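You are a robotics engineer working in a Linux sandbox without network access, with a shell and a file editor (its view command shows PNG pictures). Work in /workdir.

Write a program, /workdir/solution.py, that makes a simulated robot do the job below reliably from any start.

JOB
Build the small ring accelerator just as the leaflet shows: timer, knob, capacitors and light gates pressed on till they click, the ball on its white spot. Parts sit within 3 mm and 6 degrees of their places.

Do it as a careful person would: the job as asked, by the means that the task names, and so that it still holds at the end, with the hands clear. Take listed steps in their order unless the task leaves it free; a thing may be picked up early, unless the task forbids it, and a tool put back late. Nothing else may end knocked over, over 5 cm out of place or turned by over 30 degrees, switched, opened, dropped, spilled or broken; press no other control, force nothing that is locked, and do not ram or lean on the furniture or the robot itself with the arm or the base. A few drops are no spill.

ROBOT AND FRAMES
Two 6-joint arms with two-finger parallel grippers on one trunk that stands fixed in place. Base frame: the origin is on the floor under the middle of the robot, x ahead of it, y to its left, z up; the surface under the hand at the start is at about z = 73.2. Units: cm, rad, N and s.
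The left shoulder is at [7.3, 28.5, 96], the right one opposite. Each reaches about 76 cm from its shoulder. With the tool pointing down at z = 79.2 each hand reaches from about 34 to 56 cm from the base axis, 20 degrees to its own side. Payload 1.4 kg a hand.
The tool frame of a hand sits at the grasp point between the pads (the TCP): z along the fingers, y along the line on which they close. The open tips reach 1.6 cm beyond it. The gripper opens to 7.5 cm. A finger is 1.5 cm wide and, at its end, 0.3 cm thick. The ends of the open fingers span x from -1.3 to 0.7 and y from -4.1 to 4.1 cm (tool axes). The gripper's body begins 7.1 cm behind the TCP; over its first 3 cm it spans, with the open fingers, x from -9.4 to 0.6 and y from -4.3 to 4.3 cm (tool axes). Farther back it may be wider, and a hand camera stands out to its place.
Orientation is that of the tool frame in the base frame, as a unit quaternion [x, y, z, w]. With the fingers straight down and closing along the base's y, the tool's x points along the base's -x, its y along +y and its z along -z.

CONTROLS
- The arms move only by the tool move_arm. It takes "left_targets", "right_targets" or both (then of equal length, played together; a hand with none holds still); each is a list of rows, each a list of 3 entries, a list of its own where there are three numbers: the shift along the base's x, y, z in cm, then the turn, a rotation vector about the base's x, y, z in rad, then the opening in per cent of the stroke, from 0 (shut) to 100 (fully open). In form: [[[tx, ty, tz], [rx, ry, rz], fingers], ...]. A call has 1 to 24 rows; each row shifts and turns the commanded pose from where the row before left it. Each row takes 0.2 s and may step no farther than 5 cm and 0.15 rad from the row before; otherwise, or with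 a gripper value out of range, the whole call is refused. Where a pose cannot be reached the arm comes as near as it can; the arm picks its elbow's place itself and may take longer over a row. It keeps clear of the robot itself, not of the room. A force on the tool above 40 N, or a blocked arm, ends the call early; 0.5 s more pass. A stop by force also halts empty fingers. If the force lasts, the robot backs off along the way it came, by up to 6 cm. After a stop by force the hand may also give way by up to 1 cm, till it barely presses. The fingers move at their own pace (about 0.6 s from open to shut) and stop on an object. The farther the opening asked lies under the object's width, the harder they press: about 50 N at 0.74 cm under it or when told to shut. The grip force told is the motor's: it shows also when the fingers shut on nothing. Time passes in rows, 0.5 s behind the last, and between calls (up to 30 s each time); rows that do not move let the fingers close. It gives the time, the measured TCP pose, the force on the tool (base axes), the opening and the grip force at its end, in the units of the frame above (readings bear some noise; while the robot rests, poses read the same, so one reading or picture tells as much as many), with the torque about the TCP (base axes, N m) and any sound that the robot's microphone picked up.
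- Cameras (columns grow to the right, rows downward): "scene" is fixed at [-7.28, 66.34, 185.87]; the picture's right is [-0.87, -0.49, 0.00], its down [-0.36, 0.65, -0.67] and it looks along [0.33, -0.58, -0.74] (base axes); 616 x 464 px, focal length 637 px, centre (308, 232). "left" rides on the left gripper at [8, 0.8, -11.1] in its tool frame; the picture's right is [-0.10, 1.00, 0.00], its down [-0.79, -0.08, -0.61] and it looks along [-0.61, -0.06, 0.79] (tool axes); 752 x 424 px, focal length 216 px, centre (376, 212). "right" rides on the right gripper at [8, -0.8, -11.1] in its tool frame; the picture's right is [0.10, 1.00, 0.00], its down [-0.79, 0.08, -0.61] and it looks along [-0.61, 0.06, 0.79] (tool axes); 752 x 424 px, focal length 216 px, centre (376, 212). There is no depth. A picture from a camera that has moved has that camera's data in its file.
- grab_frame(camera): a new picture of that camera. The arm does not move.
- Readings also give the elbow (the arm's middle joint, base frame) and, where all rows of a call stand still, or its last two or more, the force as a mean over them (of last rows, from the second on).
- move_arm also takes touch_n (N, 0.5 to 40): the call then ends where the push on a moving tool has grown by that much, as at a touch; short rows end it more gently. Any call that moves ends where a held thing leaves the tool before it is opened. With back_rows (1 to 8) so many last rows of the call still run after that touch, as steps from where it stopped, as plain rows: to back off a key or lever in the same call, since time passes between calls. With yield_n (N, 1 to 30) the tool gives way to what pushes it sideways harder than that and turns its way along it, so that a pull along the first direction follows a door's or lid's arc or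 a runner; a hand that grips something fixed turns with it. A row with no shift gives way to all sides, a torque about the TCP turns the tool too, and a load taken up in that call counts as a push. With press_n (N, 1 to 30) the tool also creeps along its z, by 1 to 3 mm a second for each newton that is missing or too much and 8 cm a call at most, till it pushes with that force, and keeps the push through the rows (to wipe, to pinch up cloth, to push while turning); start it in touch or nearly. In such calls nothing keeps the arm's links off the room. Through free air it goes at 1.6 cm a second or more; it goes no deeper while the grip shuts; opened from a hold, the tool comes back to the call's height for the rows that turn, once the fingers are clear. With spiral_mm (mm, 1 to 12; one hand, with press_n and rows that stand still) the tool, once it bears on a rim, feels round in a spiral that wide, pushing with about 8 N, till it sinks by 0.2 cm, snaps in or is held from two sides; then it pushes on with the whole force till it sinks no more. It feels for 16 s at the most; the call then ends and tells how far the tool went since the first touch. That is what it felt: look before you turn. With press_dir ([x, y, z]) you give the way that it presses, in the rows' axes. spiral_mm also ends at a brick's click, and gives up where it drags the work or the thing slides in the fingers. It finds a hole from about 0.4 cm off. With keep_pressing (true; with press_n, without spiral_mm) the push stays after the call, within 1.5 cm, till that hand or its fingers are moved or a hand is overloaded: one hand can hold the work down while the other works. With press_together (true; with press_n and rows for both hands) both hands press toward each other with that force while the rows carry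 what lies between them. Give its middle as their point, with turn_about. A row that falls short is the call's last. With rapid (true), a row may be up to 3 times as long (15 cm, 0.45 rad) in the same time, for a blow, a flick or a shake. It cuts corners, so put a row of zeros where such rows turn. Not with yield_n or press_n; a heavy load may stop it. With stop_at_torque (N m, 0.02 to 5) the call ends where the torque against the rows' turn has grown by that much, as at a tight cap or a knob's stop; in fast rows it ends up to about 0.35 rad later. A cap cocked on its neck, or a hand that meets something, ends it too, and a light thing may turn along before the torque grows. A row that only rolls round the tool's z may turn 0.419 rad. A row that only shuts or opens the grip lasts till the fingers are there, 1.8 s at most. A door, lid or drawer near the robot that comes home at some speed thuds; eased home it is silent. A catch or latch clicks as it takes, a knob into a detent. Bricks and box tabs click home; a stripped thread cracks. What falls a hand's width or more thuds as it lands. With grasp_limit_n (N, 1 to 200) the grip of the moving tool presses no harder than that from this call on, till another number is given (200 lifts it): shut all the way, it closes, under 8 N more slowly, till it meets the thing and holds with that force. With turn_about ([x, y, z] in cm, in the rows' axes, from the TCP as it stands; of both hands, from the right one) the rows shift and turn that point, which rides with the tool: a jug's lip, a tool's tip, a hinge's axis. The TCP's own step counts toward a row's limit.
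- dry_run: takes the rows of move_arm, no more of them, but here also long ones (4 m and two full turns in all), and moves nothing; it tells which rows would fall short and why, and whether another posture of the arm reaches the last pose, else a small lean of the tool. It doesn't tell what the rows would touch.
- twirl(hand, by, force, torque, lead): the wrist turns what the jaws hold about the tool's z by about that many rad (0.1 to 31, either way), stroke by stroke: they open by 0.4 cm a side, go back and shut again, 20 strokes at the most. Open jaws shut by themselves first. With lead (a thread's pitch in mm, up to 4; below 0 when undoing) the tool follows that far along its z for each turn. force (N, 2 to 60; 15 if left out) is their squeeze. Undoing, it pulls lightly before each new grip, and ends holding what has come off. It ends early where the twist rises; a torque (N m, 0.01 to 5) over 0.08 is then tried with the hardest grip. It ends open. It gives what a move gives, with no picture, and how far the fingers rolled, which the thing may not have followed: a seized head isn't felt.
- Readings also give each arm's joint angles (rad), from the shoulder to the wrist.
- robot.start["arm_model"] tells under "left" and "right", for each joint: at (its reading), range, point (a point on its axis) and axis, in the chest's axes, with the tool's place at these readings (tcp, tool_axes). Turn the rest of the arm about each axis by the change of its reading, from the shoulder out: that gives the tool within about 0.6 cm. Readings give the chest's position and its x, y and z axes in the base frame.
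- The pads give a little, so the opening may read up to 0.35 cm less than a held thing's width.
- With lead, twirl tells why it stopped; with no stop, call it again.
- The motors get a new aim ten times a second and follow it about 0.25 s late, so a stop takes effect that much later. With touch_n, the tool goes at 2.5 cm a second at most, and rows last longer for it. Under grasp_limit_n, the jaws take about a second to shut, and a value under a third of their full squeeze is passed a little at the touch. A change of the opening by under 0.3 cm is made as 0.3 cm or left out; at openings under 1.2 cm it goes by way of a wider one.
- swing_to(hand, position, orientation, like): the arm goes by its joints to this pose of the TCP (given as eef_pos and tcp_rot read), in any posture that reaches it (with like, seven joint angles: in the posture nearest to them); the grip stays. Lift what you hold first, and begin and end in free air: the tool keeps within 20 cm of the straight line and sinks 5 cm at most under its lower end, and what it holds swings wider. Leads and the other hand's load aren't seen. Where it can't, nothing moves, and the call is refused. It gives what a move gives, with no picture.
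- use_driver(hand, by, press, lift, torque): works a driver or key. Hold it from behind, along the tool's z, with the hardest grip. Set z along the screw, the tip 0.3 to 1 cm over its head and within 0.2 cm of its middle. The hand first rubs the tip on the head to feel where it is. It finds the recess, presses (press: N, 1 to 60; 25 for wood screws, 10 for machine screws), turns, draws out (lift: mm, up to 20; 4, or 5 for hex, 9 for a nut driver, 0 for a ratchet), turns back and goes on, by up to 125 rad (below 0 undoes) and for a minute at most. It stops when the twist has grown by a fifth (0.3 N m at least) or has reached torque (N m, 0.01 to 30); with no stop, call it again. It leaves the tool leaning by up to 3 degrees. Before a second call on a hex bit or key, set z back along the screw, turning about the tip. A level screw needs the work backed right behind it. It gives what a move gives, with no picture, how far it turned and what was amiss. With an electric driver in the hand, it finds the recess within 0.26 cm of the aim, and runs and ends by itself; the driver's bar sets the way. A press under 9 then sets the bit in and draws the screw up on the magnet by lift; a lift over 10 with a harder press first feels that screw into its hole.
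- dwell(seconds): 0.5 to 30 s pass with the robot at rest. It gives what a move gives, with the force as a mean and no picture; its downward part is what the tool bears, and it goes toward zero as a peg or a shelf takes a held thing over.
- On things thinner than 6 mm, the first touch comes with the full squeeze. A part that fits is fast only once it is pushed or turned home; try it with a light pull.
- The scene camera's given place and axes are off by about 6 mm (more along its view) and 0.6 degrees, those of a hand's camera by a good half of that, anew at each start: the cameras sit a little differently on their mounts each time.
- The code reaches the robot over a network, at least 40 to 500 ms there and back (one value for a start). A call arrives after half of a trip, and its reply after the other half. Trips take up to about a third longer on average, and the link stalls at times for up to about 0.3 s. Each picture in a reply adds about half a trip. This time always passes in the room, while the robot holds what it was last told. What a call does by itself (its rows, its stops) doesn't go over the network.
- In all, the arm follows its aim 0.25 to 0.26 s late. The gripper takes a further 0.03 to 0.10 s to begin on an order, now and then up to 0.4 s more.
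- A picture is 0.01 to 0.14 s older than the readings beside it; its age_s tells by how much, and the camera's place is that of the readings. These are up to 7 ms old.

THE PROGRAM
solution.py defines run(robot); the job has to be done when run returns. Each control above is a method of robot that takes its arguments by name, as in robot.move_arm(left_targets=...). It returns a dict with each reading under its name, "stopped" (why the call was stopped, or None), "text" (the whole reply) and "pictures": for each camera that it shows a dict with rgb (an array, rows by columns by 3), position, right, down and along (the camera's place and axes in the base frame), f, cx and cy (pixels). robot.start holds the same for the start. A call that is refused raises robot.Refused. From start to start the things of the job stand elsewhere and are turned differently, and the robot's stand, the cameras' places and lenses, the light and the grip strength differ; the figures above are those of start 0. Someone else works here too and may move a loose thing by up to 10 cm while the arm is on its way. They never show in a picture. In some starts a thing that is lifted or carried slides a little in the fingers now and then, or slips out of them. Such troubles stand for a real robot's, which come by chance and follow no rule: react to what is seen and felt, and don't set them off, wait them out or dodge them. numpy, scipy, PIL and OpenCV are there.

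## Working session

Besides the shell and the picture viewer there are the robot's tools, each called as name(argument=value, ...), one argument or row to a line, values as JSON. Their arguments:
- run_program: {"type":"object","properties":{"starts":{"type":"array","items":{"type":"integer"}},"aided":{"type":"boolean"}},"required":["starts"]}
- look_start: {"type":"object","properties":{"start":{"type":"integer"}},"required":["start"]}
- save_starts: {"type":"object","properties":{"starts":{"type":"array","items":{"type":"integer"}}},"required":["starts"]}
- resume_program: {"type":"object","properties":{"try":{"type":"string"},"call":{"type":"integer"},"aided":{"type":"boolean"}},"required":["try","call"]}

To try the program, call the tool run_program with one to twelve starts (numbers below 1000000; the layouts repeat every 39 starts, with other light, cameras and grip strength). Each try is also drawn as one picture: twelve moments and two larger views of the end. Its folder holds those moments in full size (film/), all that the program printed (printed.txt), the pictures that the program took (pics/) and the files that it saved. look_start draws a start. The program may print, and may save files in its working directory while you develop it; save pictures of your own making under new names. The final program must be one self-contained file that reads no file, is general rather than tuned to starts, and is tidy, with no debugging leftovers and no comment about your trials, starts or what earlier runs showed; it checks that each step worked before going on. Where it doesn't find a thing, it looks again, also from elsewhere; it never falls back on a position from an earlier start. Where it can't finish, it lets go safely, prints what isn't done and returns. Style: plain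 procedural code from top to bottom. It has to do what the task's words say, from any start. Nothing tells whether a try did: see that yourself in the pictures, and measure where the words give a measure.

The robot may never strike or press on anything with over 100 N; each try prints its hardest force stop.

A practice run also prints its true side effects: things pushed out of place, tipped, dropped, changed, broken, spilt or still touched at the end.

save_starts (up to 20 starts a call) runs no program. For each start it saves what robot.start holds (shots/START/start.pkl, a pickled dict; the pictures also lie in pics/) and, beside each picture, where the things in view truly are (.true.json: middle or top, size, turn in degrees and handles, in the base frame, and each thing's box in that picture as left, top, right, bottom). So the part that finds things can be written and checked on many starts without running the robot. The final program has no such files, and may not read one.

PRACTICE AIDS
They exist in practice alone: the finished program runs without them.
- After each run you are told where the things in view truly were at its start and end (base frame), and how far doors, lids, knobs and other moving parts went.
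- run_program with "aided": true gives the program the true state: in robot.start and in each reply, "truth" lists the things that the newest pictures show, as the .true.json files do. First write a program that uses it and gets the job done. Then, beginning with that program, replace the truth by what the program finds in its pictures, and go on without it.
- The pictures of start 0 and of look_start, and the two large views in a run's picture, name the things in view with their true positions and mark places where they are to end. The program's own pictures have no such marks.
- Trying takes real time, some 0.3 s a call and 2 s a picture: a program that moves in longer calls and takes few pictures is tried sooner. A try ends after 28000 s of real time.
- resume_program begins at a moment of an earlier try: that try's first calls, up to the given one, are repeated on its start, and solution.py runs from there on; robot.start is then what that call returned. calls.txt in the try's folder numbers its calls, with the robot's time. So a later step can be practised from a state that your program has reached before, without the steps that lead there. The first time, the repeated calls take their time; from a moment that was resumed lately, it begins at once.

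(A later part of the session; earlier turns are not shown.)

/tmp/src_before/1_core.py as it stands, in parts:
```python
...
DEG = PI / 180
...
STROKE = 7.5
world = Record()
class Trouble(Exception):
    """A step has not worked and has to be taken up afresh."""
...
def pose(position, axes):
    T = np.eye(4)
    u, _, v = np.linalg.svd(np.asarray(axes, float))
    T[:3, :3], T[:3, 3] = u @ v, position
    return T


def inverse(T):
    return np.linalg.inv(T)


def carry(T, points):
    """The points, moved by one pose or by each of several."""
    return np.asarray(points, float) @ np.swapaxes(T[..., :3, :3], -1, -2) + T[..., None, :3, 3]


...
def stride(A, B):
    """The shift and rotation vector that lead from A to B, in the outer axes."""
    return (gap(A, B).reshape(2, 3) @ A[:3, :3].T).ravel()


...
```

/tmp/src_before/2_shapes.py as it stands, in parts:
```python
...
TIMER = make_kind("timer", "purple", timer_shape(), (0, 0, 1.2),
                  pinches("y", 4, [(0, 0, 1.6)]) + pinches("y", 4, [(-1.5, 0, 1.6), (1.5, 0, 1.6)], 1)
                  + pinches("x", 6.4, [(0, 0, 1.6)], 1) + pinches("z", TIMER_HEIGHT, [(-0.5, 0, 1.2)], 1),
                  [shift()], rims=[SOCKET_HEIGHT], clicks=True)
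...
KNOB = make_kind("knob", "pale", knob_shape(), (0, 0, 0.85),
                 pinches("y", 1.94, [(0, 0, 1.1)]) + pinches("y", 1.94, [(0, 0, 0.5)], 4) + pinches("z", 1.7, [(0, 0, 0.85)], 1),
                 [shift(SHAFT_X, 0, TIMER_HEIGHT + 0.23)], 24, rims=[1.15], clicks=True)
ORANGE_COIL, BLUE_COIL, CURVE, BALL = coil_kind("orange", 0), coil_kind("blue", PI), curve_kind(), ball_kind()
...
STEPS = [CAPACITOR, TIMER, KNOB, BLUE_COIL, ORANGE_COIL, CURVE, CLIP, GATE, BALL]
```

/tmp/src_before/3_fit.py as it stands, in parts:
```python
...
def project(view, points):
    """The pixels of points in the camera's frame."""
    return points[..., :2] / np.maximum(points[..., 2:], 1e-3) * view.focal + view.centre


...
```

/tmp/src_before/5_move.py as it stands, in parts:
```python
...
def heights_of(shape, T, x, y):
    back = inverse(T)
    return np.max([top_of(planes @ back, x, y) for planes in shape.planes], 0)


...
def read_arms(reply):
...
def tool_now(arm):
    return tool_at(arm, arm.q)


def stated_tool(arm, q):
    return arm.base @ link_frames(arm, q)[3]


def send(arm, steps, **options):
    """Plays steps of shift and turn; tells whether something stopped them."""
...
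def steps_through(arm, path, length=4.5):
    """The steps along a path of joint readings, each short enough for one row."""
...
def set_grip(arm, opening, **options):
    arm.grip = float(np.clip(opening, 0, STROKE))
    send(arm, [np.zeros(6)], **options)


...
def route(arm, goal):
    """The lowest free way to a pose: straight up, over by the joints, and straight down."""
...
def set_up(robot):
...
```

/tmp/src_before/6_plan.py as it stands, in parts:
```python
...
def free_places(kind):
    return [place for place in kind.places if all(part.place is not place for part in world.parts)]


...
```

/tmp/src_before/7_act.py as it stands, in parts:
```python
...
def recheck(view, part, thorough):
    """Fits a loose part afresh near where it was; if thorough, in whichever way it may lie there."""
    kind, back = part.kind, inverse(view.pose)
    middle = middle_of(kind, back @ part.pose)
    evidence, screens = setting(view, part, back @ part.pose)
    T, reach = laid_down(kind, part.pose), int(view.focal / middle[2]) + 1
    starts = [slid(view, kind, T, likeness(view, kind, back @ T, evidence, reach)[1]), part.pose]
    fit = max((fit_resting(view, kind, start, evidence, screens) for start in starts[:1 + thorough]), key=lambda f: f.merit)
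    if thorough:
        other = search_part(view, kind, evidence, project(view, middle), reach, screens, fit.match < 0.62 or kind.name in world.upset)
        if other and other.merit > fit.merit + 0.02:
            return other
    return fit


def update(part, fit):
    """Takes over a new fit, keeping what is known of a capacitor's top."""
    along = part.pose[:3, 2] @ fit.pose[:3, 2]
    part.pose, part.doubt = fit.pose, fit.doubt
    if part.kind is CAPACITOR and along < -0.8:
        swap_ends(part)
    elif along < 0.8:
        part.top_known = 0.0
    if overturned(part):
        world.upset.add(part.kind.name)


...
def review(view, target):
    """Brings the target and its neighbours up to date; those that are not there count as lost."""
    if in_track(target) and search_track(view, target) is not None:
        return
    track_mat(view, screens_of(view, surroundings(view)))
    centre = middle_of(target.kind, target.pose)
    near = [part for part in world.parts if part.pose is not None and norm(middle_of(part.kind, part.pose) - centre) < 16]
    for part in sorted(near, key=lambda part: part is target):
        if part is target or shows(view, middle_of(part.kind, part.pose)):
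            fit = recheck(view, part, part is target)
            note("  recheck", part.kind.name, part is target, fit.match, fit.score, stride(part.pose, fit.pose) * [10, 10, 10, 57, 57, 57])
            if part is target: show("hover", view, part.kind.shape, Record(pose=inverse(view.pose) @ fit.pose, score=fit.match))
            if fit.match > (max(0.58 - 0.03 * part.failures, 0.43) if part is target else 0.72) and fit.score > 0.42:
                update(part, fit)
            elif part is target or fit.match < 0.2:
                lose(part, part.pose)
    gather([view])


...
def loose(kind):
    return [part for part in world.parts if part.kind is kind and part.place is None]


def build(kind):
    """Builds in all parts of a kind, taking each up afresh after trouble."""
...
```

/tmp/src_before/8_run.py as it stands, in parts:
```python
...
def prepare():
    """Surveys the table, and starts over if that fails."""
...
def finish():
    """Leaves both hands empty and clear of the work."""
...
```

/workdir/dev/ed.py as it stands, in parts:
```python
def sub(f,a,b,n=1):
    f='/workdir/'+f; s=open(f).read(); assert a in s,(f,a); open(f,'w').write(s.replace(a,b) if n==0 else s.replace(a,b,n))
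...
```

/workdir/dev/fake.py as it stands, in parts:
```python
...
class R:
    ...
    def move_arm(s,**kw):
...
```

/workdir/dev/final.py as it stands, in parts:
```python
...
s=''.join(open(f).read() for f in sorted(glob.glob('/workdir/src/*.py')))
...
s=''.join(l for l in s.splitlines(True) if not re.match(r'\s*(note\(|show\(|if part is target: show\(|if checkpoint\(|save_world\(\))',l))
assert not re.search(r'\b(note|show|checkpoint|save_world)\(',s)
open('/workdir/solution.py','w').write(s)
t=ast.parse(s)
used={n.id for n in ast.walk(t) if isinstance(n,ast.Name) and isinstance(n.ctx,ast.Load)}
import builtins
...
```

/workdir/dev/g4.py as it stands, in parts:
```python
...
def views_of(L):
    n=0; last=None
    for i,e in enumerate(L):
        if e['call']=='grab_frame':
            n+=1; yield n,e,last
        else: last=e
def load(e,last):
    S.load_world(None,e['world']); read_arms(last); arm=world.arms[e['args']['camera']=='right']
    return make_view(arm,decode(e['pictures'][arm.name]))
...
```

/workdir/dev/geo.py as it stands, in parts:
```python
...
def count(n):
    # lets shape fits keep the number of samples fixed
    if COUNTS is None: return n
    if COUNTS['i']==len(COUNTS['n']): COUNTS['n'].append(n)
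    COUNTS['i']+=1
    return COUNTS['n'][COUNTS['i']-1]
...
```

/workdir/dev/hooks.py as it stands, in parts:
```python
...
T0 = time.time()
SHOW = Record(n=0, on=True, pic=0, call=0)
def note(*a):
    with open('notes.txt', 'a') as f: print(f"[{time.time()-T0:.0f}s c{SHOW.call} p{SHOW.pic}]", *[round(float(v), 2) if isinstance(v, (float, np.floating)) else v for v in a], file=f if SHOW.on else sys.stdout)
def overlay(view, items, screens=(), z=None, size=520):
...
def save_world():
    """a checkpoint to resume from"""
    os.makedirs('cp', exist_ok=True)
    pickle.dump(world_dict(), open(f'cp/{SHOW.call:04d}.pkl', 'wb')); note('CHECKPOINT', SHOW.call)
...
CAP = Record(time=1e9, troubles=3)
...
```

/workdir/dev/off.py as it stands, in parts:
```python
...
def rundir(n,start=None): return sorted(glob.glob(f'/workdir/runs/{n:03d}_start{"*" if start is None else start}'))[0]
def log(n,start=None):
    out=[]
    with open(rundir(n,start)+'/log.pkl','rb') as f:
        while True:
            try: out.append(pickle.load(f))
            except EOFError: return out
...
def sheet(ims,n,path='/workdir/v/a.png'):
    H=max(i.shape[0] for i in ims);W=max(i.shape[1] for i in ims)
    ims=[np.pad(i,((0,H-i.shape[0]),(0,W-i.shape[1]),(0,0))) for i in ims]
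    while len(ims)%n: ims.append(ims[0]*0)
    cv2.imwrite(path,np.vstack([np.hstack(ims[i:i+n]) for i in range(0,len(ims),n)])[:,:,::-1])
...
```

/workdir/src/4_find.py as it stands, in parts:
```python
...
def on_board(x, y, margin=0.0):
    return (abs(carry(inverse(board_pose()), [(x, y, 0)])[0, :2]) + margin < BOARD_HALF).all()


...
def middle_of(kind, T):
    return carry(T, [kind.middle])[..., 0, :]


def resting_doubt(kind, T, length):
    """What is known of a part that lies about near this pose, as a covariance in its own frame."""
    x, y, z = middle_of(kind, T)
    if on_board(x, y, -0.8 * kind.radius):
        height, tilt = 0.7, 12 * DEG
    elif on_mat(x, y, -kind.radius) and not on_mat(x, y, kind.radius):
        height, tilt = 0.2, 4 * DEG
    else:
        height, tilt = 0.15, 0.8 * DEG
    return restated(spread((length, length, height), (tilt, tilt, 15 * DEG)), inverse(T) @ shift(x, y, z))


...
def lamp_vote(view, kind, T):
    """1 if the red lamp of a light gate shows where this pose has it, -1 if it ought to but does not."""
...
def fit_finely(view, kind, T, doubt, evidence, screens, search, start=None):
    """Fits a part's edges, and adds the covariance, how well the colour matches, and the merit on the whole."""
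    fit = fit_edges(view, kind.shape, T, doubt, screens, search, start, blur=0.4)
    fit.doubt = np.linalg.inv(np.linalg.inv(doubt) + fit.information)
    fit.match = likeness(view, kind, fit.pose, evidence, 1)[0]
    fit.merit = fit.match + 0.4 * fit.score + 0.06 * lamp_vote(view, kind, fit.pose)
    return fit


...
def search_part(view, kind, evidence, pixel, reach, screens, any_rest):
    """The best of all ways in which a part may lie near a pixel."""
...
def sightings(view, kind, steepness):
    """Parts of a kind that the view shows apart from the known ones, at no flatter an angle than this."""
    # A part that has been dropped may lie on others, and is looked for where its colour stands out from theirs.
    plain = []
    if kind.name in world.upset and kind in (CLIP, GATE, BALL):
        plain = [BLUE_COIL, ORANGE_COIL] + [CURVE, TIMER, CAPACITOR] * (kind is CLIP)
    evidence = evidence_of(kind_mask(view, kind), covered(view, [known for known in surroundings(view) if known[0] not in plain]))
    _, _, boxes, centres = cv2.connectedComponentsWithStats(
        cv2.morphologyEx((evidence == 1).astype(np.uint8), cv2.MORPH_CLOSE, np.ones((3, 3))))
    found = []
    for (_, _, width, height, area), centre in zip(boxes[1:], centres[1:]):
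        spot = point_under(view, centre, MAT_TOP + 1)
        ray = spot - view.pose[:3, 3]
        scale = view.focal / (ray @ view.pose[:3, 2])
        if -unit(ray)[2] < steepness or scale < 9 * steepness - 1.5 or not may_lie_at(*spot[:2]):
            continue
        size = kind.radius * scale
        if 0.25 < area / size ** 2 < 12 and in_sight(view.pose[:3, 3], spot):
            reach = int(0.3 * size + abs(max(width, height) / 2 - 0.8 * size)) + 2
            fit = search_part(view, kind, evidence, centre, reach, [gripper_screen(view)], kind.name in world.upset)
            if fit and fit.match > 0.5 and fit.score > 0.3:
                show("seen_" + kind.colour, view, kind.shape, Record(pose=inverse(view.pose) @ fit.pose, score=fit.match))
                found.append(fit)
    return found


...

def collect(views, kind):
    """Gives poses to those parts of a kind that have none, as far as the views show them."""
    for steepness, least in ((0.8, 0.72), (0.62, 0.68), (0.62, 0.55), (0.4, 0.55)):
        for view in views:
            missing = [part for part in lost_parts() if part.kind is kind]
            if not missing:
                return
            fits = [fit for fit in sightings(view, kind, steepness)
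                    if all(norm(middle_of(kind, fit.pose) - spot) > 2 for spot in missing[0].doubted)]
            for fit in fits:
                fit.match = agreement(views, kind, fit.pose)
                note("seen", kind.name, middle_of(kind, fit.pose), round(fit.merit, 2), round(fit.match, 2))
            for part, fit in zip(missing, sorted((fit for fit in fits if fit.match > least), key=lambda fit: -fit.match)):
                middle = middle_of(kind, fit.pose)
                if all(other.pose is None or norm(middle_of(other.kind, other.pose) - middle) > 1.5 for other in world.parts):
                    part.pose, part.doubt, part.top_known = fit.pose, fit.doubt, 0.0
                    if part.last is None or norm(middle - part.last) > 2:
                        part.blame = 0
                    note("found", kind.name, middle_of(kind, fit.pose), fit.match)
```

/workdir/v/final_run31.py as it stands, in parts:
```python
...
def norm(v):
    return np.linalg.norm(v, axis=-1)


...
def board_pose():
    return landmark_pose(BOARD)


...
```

View /workdir/v/a.png

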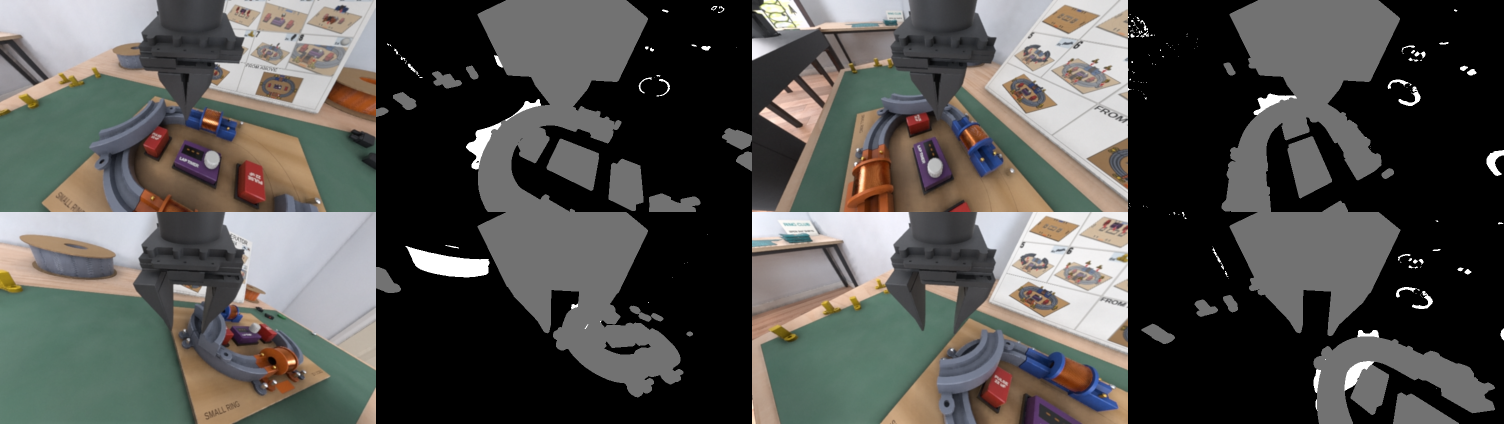

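```bash
cd /workdir; sed -i 's/        if 0.25 < area \/ size \*\* 2 < 12 and in_sight/        least = 0.06 if kind is CURVE and kind.name in world.upset else 0.25\n        if least < area \/ size ** 2 < 12 and in_sight/' src/4_find.py; ./mk.sh dev/t_d.py; cd dev; cat > g5.py <<'E'
from g4 import *
L=log(33,4); ims=[]
fr=S.fit_resting
def spy(view,kind,T,ev,sc):
    f=fr(view,kind,T,ev,sc); spy.all.append((T,f)); return f
S.fit_resting=spy
for n,e,last in views_of(L):
    if n in (93,94,96,97,98):
        v=load(e,last); world.upset.add(CURVE.name); spy.all=[]
        for p in loose(CURVE): p.pose=None
        t0=tm.time(); fits=sightings(v,CURVE,0.4); print(n,len(fits),len(spy.all),round(tm.time()-t0,1))
        for T,f in sorted(spy.all,key=lambda t:-t[1].merit)[:4]:
            print('   ',np.round(middle_of(CURVE,T),1),np.round(middle_of(CURVE,f.pose),1),np.round(f.pose[2,:3],1),f"{f.match:.2f}/{f.score:.2f}")
            ims.append(cv2.resize(S.overlay(v,[(CURVE.shape,inverse(v.pose)@f.pose)],[]),(260,260)))
sheet(ims,4)
E
python g5.py | cut -c1-200
```

```text
2805 solution.py
93 1 39 8.8
    [ 41.5 -13.1  79.3] [ 41.3 -12.3  78.5] [0.2 0.  1. ] 0.60/0.76
    [ 42.6 -12.   78. ] [ 41.5 -12.2  78.3] [0.2 0.  1. ] 0.61/0.63
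    [ 41.7 -11.3  78.2] [ 41.3 -12.1  78.4] [ 0.2 -0.  -1. ] 0.54/0.60
    [44.9 -9.7 75.4] [ 43.3 -10.2  75.9] [0.1 0.1 1. ] 0.53/0.42
94 1 20 3.2
    [39.5 -5.6 74.4] [40.7 -6.2 74.3] [ 0.3 -0.1  1. ] 0.62/0.43
    [39.4 -6.9 74.4] [39.7 -7.2 74.7] [-0.1 -0.1  1. ] 0.62/0.37
    [39.6 -5.9 74.4] [39.9 -6.4 74.8] [ 0.3 -0.3  0.9] 0.62/0.34
    [36.2 -7.6 74.4] [35.8 -7.5 73.8] [-0.2  0.1  1. ] 0.58/0.26
96 2 36 11.2
    [ 40.5 -12.2  79.3] [ 41.  -12.3  78.5] [0.2 0.  1. ] 0.52/0.59
    [ 44.3 -13.4  75.4] [ 43.3 -13.   76. ] [0.1 0.2 1. ] 0.56/0.35
    [ 43.5 -12.9  75.4] [ 42.9 -12.9  76.4] [0.1 0.2 1. ] 0.56/0.33
    [ 42.2 -12.8  75.6] [ 42.  -12.4  75.1] [ 0.2 -0.  -1. ] 0.55/0.41
97 2 60 20.0
    [ 41.6 -12.1  78. ] [ 41.3 -12.1  78.5] [0.2 0.  1. ] 0.55/0.77
    [ 42.3 -12.1  78. ] [ 41.3 -12.1  78.5] [0.2 0.  1. ] 0.55/0.77
    [ 41.6 -11.1  75.4] [ 41.3 -11.9  78. ] [ 0.1 -0.1  1. ] 0.56/0.52
    [ 39.5 -11.2  75.4] [ 40.8 -11.8  76.1] [-0.1 -0.2  1. ] 0.54/0.27
98 1 17 2.9
    [ 43.7 -16.3  75.4] [ 43.6 -15.7  75.8] [ 0.  -0.1  1. ] 0.52/0.52
    [ 47.6 -20.5  75.4] [ 47.9 -20.7  75.2] [-0.  0.  1.] 0.56/0.37
    [ 46.1 -18.5  76.5] [ 46.  -18.2  76.6] [-1.   0.1 -0. ] 0.57/0.38
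    [ 41.  -20.3  75.4] [ 40.7 -20.2  75.5] [-0.1 -0.   1. ] 0.52/0.38
```

View /workdir/v/a.png

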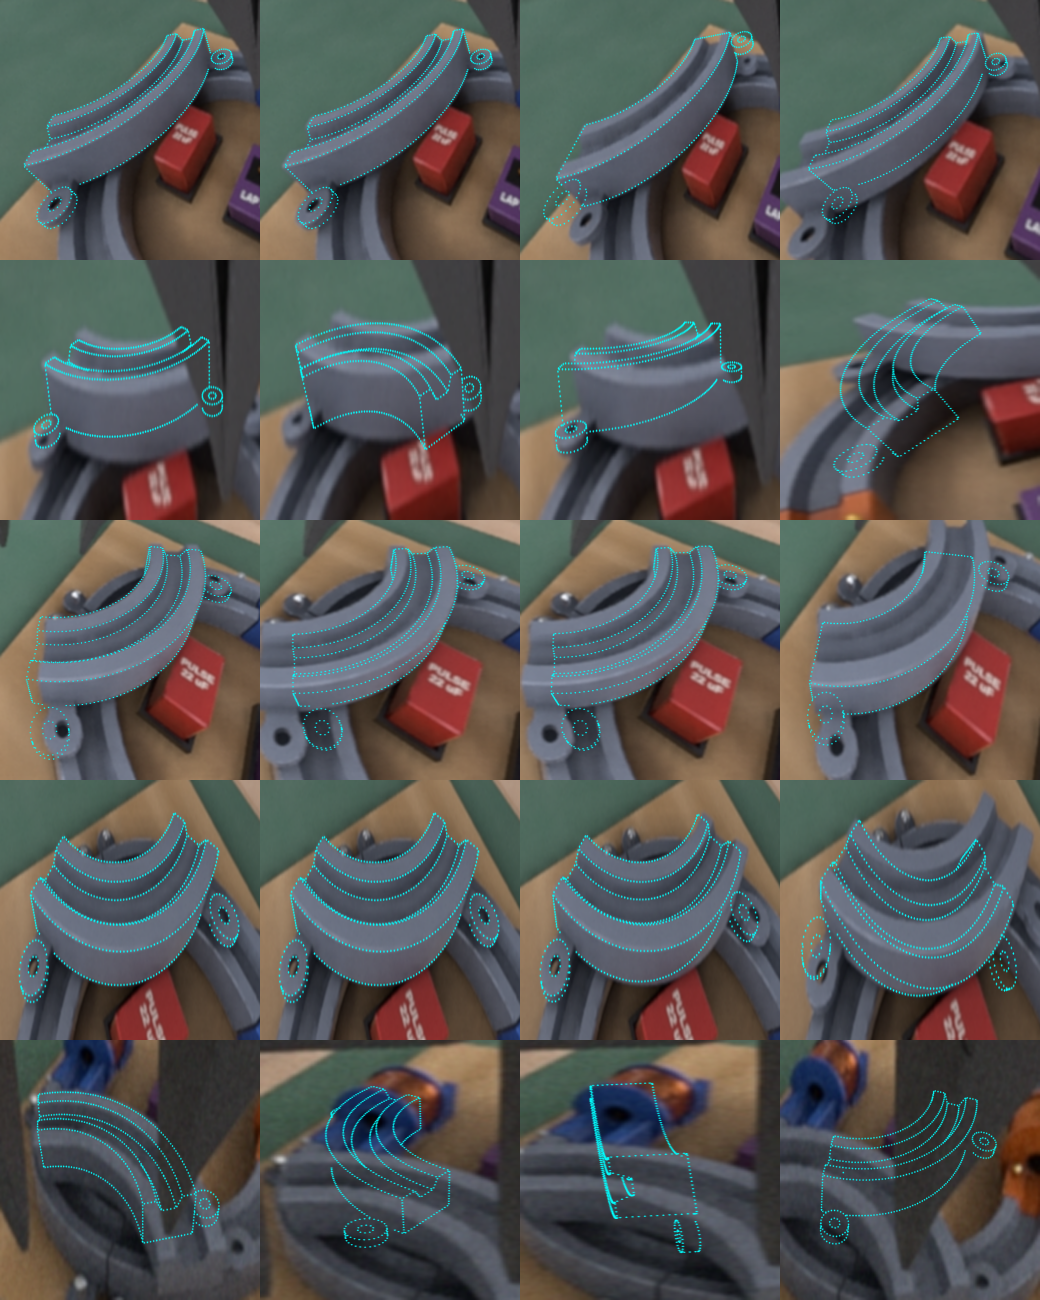

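```bash
cd /workdir; cat > dev/e1.py <<'E'
from ed import *
sub('src/7_act.py','''            if fit.match > (max(0.58 - 0.03 * part.failures, 0.43) if part is target else 0.72) and fit.score > 0.42:
''','''            least = max((0.5 if fit.score > 0.6 else 0.58) - 0.03 * part.failures, 0.43) if part is target else 0.72
            if fit.match > least and fit.score > 0.42:
''')
sub('src/4_find.py','''                if all(other.pose is None or norm(middle_of(other.kind, other.pose) - middle) > 1.5 for other in world.parts):
''','''                known = [middle_of(other.kind, other.pose) for other in world.parts if other.pose is not None]
                known += [middle_of(kind, board_pose() @ other.place) for other in world.parts if other.kind is kind and other.place is not None]
                if all(norm(spot - middle) > 1.5 for spot in known):
''')
sub('src/4_find.py','''        least = 0.06 if kind is CURVE and kind.name in world.upset else 0.25
''','''        # Of a curve that lies on other curves, only scraps stand out.
        least = 0.06 if kind is CURVE and kind.name in world.upset else 0.25
''')
E
cd dev; python e1.py; cd ..; ./mk.sh dev/t_d.py; cd dev; python g4.py 33 6 knob 50 53 | cut -c1-300; awk 'length>130' ../src/*.py | grep -v "note(\|show(" | wc -l;  awk '{print length}' ../v/final_run31.py | sort -n | tail -3
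```

```text
2809 solution.py
50 0.8s [] ['[40.8 -8.  75.1] 0.68/0.60 agree 0.70 re [40.6 -8.2 75.1] 0.86/0.72']
51 0.0s [] []
52 0.0s [] []
53 1.0s [] ['[40.4 -8.2 75.2] 0.91/0.80 agree 0.81 re [40.5 -8.1 75.4] 0.91/0.78']
9
135
135
137
```

View /workdir/v/a.png

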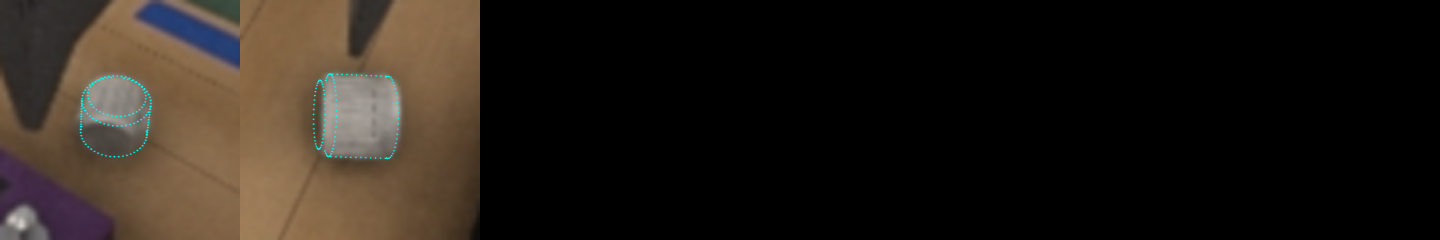

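```bash
cd /workdir/dev; cat > g5.py <<'E'
from g4 import *
L=log(33,6); ims=[]
fr=S.fit_resting
def spy(view,kind,T,ev,sc):
    f=fr(view,kind,T,ev,sc); spy.all.append((T,f)); return f
S.fit_resting=spy
for n,e,last in views_of(L):
    if n in (51,52,53):
        v=load(e,last); world.upset.add(KNOB.name); spy.all=[]; part=loose(KNOB)[0]
        t0=tm.time(); r=recheck(v,part,True); print(n,len(spy.all),round(tm.time()-t0,1),[t for t in e.get('truth') or [] if 'knob' in t['name']])
        for T,f in sorted(spy.all,key=lambda t:-t[1].merit)[:6]:
            print('   ',np.round(middle_of(KNOB,f.pose),1),np.round(f.pose[:3,2],1),f"{f.match:.2f}/{f.score:.2f} {f.merit:.2f}")
            ims.append(cv2.resize(S.overlay(v,[(KNOB.shape,inverse(v.pose)@f.pose)],[]),(200,200)))
sheet(ims,6)
E
python g5.py | cut -c1-200
```

```text
51 14 0.6 []
    [40.  -7.5 74.7] [-0.1  0.3  0.9] 0.77/0.76 1.07
    [40.  -7.6 74.8] [-0.1  0.3  0.9] 0.77/0.76 1.05
    [40.3 -7.9 75.2] [ 0.5 -0.9  0. ] 0.76/0.57 0.98
    [40.5 -8.  75.2] [1.  0.3 0. ] 0.78/0.69 0.98
    [40.2 -7.8 75.1] [ 0.4 -0.9 -0.1] 0.75/0.55 0.97
    [40.4 -8.1 75.2] [-0.8 -0.6  0.1] 0.78/0.66 0.97
52 16 0.7 []
    [40.7 -8.1 75.2] [-0.9 -0.3 -0. ] 0.90/0.79 1.22
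    [40.8 -8.1 75.2] [-0.9 -0.3 -0. ] 0.90/0.79 1.21
    [40.8 -8.1 75.2] [-0.9 -0.3 -0. ] 0.89/0.79 1.13
    [40.8 -8.1 75.2] [-0.9 -0.3 -0. ] 0.89/0.79 1.13
    [41.2 -7.9 75. ] [ 0.  -0.1  1. ] 0.85/0.68 1.12
    [41.3 -7.9 75. ] [-0.  0.  1.] 0.85/0.67 1.09
53 2 0.3 []
    [40.4 -8.5 74.8] [ 0.3 -1.   0.1] 0.84/0.66 1.11
    [41.6 -7.9 74.8] [ 0.3 -0.9 -0.1] 0.33/0.26 0.43
```

View /workdir/v/a.png

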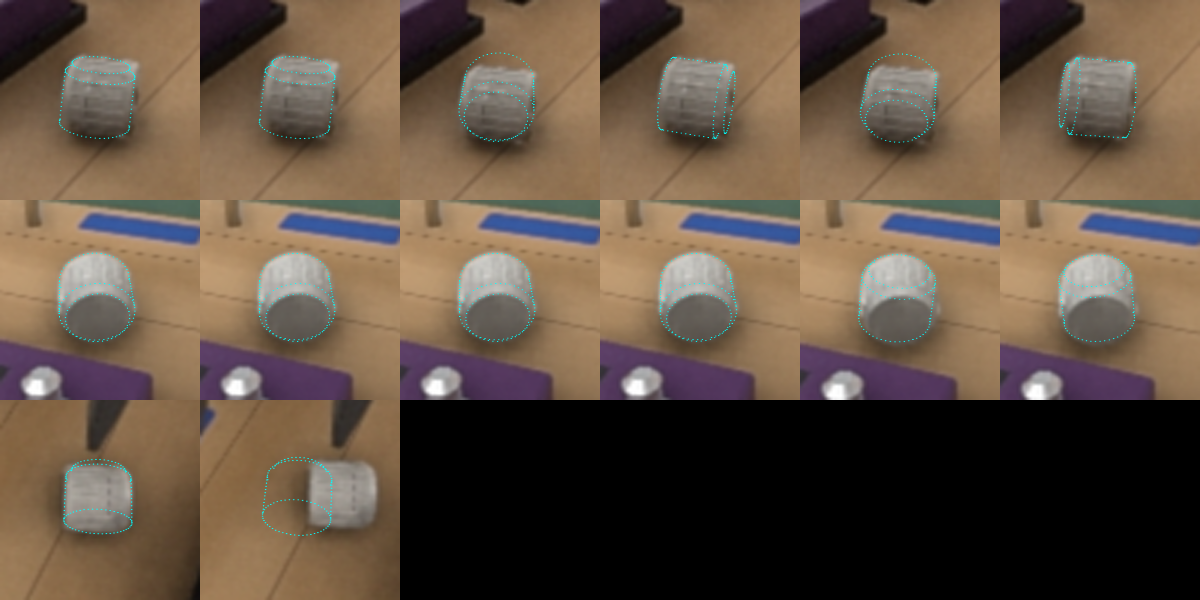

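```bash
cd /workdir; cat > dev/e1.py <<'E'
from ed import *
sub('src/4_find.py','''    if on_board(x, y, -0.8 * kind.radius):
        height, tilt = 0.7, 12 * DEG
''','''    if on_board(x, y, -0.8 * kind.radius):
        around = np.linspace(-kind.radius, kind.radius, 15)
        level = np.ptp(heights_of(world.built, board_pose(), *np.meshgrid(x + around, y + around))) < 0.1
        height, tilt = (0.15, 0.8 * DEG) if level and on_board(x, y) else (0.7, 12 * DEG)
''')
E
cd dev; python e1.py; cd ..; ./mk.sh dev/t_d.py; cd dev; python g5.py | cut -c1-200; python g4.py 33 6 knob 50 53 | cut -c1-300; grep -n "^KNOB\|^CLIP\|^GATE" -A3 ../src/2_shapes.py | cut -c1-170
```

```text
2811 solution.py
51 14 0.6 []
    [40.3 -7.8 75.1] [0. 0. 1.] 0.78/0.52 0.98
    [40.4 -8.  75.2] [1.  0.3 0. ] 0.79/0.68 0.98
    [40.4 -8.  75.2] [1.  0.3 0. ] 0.78/0.68 0.98
    [40.2 -7.8 75.1] [ 0.5 -0.9  0. ] 0.74/0.56 0.97
    [40.4 -8.  75.2] [-1.  -0.3  0. ] 0.75/0.72 0.96
    [40.4 -8.1 75.1] [ 0.5 -0.9 -0.1] 0.75/0.53 0.96
52 16 0.6 []
    [40.8 -8.1 75.1] [-0.9 -0.3 -0. ] 0.89/0.77 1.19
    [40.6 -8.2 75.3] [-0.9 -0.3  0.1] 0.89/0.66 1.15
    [40.8 -8.1 75.1] [-0.9 -0.3 -0. ] 0.89/0.77 1.11
    [41.2 -8.  75. ] [0. 0. 1.] 0.85/0.65 1.11
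    [40.8 -8.1 75.1] [-0.9 -0.3 -0. ] 0.89/0.76 1.11
    [41.2 -8.  75. ] [0. 0. 1.] 0.86/0.65 1.09
53 2 0.3 []
    [40.4 -8.3 75.1] [ 0.3 -1.   0. ] 0.86/0.65 1.11
    [41.6 -7.9 74.7] [ 0.3 -0.9 -0.1] 0.33/0.27 0.44
50 0.9s [] ['[40.7 -8.1 75. ] 0.56/0.70 agree 0.85 re [40.7 -8.1 75.1] 0.85/0.72']
51 0.0s [] []
52 0.0s [] []
53 0.9s [] ['[40.5 -8.2 75.1] 0.91/0.79 agree 0.81 re [40.5 -8.2 75.1] 0.81/0.79']
349:KNOB = make_kind("knob", "pale", knob_shape(), (0, 0, 0.85),
350-                 pinches("y", 1.94, [(0, 0, 1.1)]) + pinches("y", 1.94, [(0, 0, 0.5)], 4) + pinches("z", 1.7, [(0, 0, 0.85)], 1),
351-                 [shift(SHAFT_X, 0, TIMER_HEIGHT + 0.23)], 24, rims=[1.15], clicks=True)
352-ORANGE_COIL, BLUE_COIL, CURVE, BALL = coil_kind("orange", 0), coil_kind("blue", PI), curve_kind(), ball_kind()
353:CLIP = make_kind("lock clip", "yellow", clip_shape(), (0, 0, 1.2),
354-                 pinches("x", 1.2, [(0, 0, 2.4)]) + pinches("y", 1.44, [(0, 0, 2.4)]) + pinches("x", 1.2, [(0, 0, 2.8)], 0.3)
355-                 + pinches("y", 1.44, [(0, 0, 2.85)], 0.3) + pinches("z", 3.28, [(0, 0, 1.64)], 1),
356-                 [shift(x, y, EYELET_HEIGHT) @ turn("z", 0 if y else PI / 2)
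--
359:GATE = make_kind("light gate", "dark", gate_shape(), (0, 0, 1.75),
360-                 pinches("y", 3.4, [(0, 0, 2.05)]) + pinches("y", 3.4, [(x, 0, 2.15) for x in (-0.45, -0.2, 0.2, 0.45)], 0.4, step=5)
361-                 + pinches("y", 3.4, [(0, 0, 1.3), (0, 0, 2.5)], 3)
362-                 + pinches("x", 1.3, [(0, 0, 2.2)])
```

```bash
cd /workdir; cat > dev/e1.py <<'E'
from ed import *
sub('src/7_act.py','''    if thorough:
        other = search_part(view, kind, evidence, project(view, middle), reach, screens, fit.match < 0.62 or kind.name in world.upset)
''','''    if thorough:
        pixel = project(view, middle_of(kind, back @ fit.pose) if fit.match > 0.7 else middle)
        other = search_part(view, kind, evidence, pixel, reach, screens, fit.match < 0.62 or kind.name in world.upset)
''')
sub('src/7_act.py','''                update(part, fit)
            elif''','''                update(part, fit)
                if part.kind is KNOB and fit.match > 0.75 and fit.score > 0.5:
                    part.misses = 0
            elif''')
sub('src/4_find.py','''                known += [middle_of(kind, board_pose() @ other.place) for other in world.parts if other.kind is kind and other.place is not None]
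''','''                known += [middle_of(kind, board_pose() @ place) for place in kind.places if is_taken(place)]
''')
sub('src/4_find.py','''def collect(views, kind):''','''def is_taken(place):
    return any(part.place is place for part in world.parts)


def collect(views, kind):''')
sub('src/6_plan.py','''if all(part.place is not place for part in world.parts)]''','''if not is_taken(place)]''')
E
cd dev; python e1.py; cd ..; cat > dev/t_e.py <<'E'


def truth_of(name):
    return [(t['centre'], round(t.get('tilt', 0))) for t in getattr(SHOW, 'truth', None) or [] if name.split()[-1] in t['name']]


_drive = drive
DROPS = Record(rng=None, count={})
CHANCE = {"capacitor": .1, "timer": .3, "knob": .6, "blue coil": .4, "orange coil": .4, "track curve": .4, "lock clip": .33, "light gate": .5, "ball": .3}
def drive(arm, goal):
    part = arm.load
    if part is None or id(part) in DROPS.count or norm(stride(tool_now(arm), goal)[:3]) < 6 or not on_board(*(goal @ arm.in_hand)[:2, 3], -1):
        return _drive(arm, goal)
    DROPS.count[id(part)] = 1
    if DROPS.rng.random() > CHANCE[part.kind.name]:
        return _drive(arm, goal)
    steps = []
    for leg in route(arm, goal):
        steps += steps_through(arm, leg) + [np.zeros(6)]
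    at = tool_now(arm)[:3, 3] + np.cumsum(np.array(steps)[:, :3], 0)
    ks = [k for k in range(2, len(steps) - 2) if on_board(*at[k, :2], 0.5)]
    if not ks:
        return _drive(arm, goal)
    k = int(DROPS.rng.choice(ks))
    first = max(k - 18, 0)
    if first: send(arm, steps[:first])
    rows = [[s[:3].tolist(), s[3:].tolist(), 0 if i + first < k else min(100, 100 * (arm.width + 1.2) / STROKE)] for i, s in enumerate(steps[first:k + 2])]
    read_arms(world.robot.move_arm(**{arm.name + "_targets": rows}))
    arm.aim = stated_tool(arm, arm.q)
    note("SLID dropped", part.kind.name, tool_now(arm)[:3, 3], "board", carry(inverse(board_pose()), [tool_now(arm)[:3, 3]])[0])
    set_grip(arm, 0)
    raise Trouble("dropped")


def run(robot):
    CAP.time, CAP.troubles = 2000, 7
    DROPS.rng = np.random.default_rng(START + 2000)
    set_up(robot)
    prepare()
    save_world()
    for kind in STEPS:
        needs = {"knob": [TIMER], "light gate": [BLUE_COIL, ORANGE_COIL], "ball": [ORANGE_COIL], "lock clip": [CURVE]}.get(kind.name, [])
        if time.time() - T0 < CAP.time and not any(loose(k) for k in needs): build(kind)
    finish()
    note("MISSING", [part.kind.name for part in world.parts if part.kind.places and part.place is None])
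E
./mk.sh dev/t_e.py; cd dev; python g5.py | cut -c1-200 | tail -7; grep -n "def drive" -A14 ../src/5_move.py
```

```text
2824 solution.py
53 14 0.6 []
    [40.4 -8.3 75.1] [ 0.3 -1.   0. ] 0.86/0.65 1.11
    [40.5 -8.2 75.1] [ 0.9  0.3 -0. ] 0.83/0.78 1.09
    [40.5 -8.2 75.1] [ 0.9  0.3 -0. ] 0.82/0.78 1.09
    [40.4 -8.3 75.1] [-0.4  0.9 -0. ] 0.87/0.63 1.07
    [40.4 -8.3 75.1] [-0.4  0.9 -0. ] 0.88/0.61 1.07
    [40.4 -8.3 75.1] [-0.3  0.9 -0. ] 0.89/0.62 1.06
301:def drive(arm, goal):
302-    arm.parked = False
303-    steps = []
304-    for leg in route(arm, goal):
305-        steps += steps_through(arm, leg) + [np.zeros(6)]
306-    if send(arm, steps) or norm(stride(tool_now(arm), goal)[:3]) > 2.5:
307-        raise Trouble("the arm has not arrived: " + str(world.reply["stopped"]))
308-
309-
310-def park(arm):
311-    drive(arm, tool_at(arm, np.r_[-0.9, TUCKED]))
312-    arm.parked = True
313-
314-
315-# ---------------------------------------------------------------- looking
```

```bash
cd /workdir; cat > dev/e1.py <<'E'
from ed import *
sub('src/4_find.py','''    fit.merit = fit.match + 0.4 * fit.score + 0.06 * lamp_vote(view, kind, fit.pose)
''','''    # The knob's silhouette is much the same whichever way it lies, so its edges count for more.
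    fit.merit = fit.match + (0.9 if kind is KNOB else 0.4) * fit.score + 0.06 * lamp_vote(view, kind, fit.pose)
''')
E
cd dev; python e1.py; cd ..; ./mk.sh dev/t_e.py; cd dev; cat > g5.py <<'E'
from g4 import *
# every logged view in which a loose knob is the near target: chosen axis against the truth
ims=[]
for run,start,lo,hi in ((33,6,50,53),(32,3,0,999),(32,7,0,999),(32,12,0,999),(32,30,0,999)):
  L=log(run,start); notes=open(rundir(run,start)+'/notes.txt',errors='ignore').read()
  import re
  pics={int(p) for p in re.findall(r'p(\d+)\]\s+recheck knob True',notes)}
  for n,e,last in views_of(L):
    if n in pics and lo<=n<=hi:
        v=load(e,last); world.upset.add(KNOB.name); part=loose(KNOB)[0]
        if part.pose is None: continue
        r=recheck(v,part,True); t=[t for t in e.get('truth') or [] if 'knob' in t['name']]
        print(run,start,n,t and round(t[0].get('tilt',0)),np.round(r.pose[:3,2],1),f"{r.match:.2f}/{r.score:.2f}")
        ims.append(cv2.resize(S.overlay(v,[(KNOB.shape,inverse(v.pose)@r.pose)],[]),(150,150)))
sheet(ims,8)
E
python g5.py | cut -c1-200
```

```text
2825 solution.py
33 6 51 [] [1.  0.3 0. ] 0.79/0.68
33 6 52 [] [-0.9 -0.3 -0. ] 0.89/0.77
33 6 53 [] [ 0.9  0.3 -0. ] 0.83/0.78
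32 3 30 [] [ 0. -0.  1.] 0.79/0.74
32 3 33 [] [ 1. -0.  0.] 0.94/0.82
32 3 37 [] [ 0. -0. -1.] 0.72/0.83
32 3 38 [] [ 0.  0. -1.] 0.89/0.95
32 3 41 [] [-1. -0. -0.] 0.94/0.77
32 3 44 [] [ 0. -0.  1.] 0.77/0.79
32 7 28 [] [ 0. -0.  1.] 0.91/0.81
32 7 31 [] [ 1. -0.  0.] 0.97/0.83
32 7 35 [] [-0.  0. -1.] 0.79/0.84
32 7 36 [] [ 0.  0. -1.] 0.88/0.82
32 7 39 [] [ 1.  0. -0.] 0.88/0.74
32 7 42 [] [-0. -0.  1.] 0.79/0.73
32 12 36 [] [ 0. -0.  1.] 0.91/0.83
32 12 39 [] [1. 0. 0.] 0.95/0.81
32 12 43 [] [0.8 0.6 0. ] 0.71/0.64
32 12 44 [] [-0.  0. -1.] 0.84/0.84
32 12 45 [] [-0.  0. -1.] 0.93/0.98
32 12 48 [] [ 1. -0.  0.] 0.93/0.79
32 12 51 [] [0. 0. 1.] 0.96/0.80
32 30 28 [] [ 0. -0.  1.] 0.80/0.88
32 30 31 [] [1. 0. 0.] 0.93/0.87
32 30 35 [] [-0. -0. -1.] 0.92/0.96
32 30 38 [] [ 0.  0. -1.] 0.82/0.87
32 30 39 [] [ 0.  0. -1.] 0.94/0.96
32 30 42 [] [ 1.  0. -0.] 0.92/0.81
32 30 46 [] [-0. -0.  1.] 0.80/0.82
```

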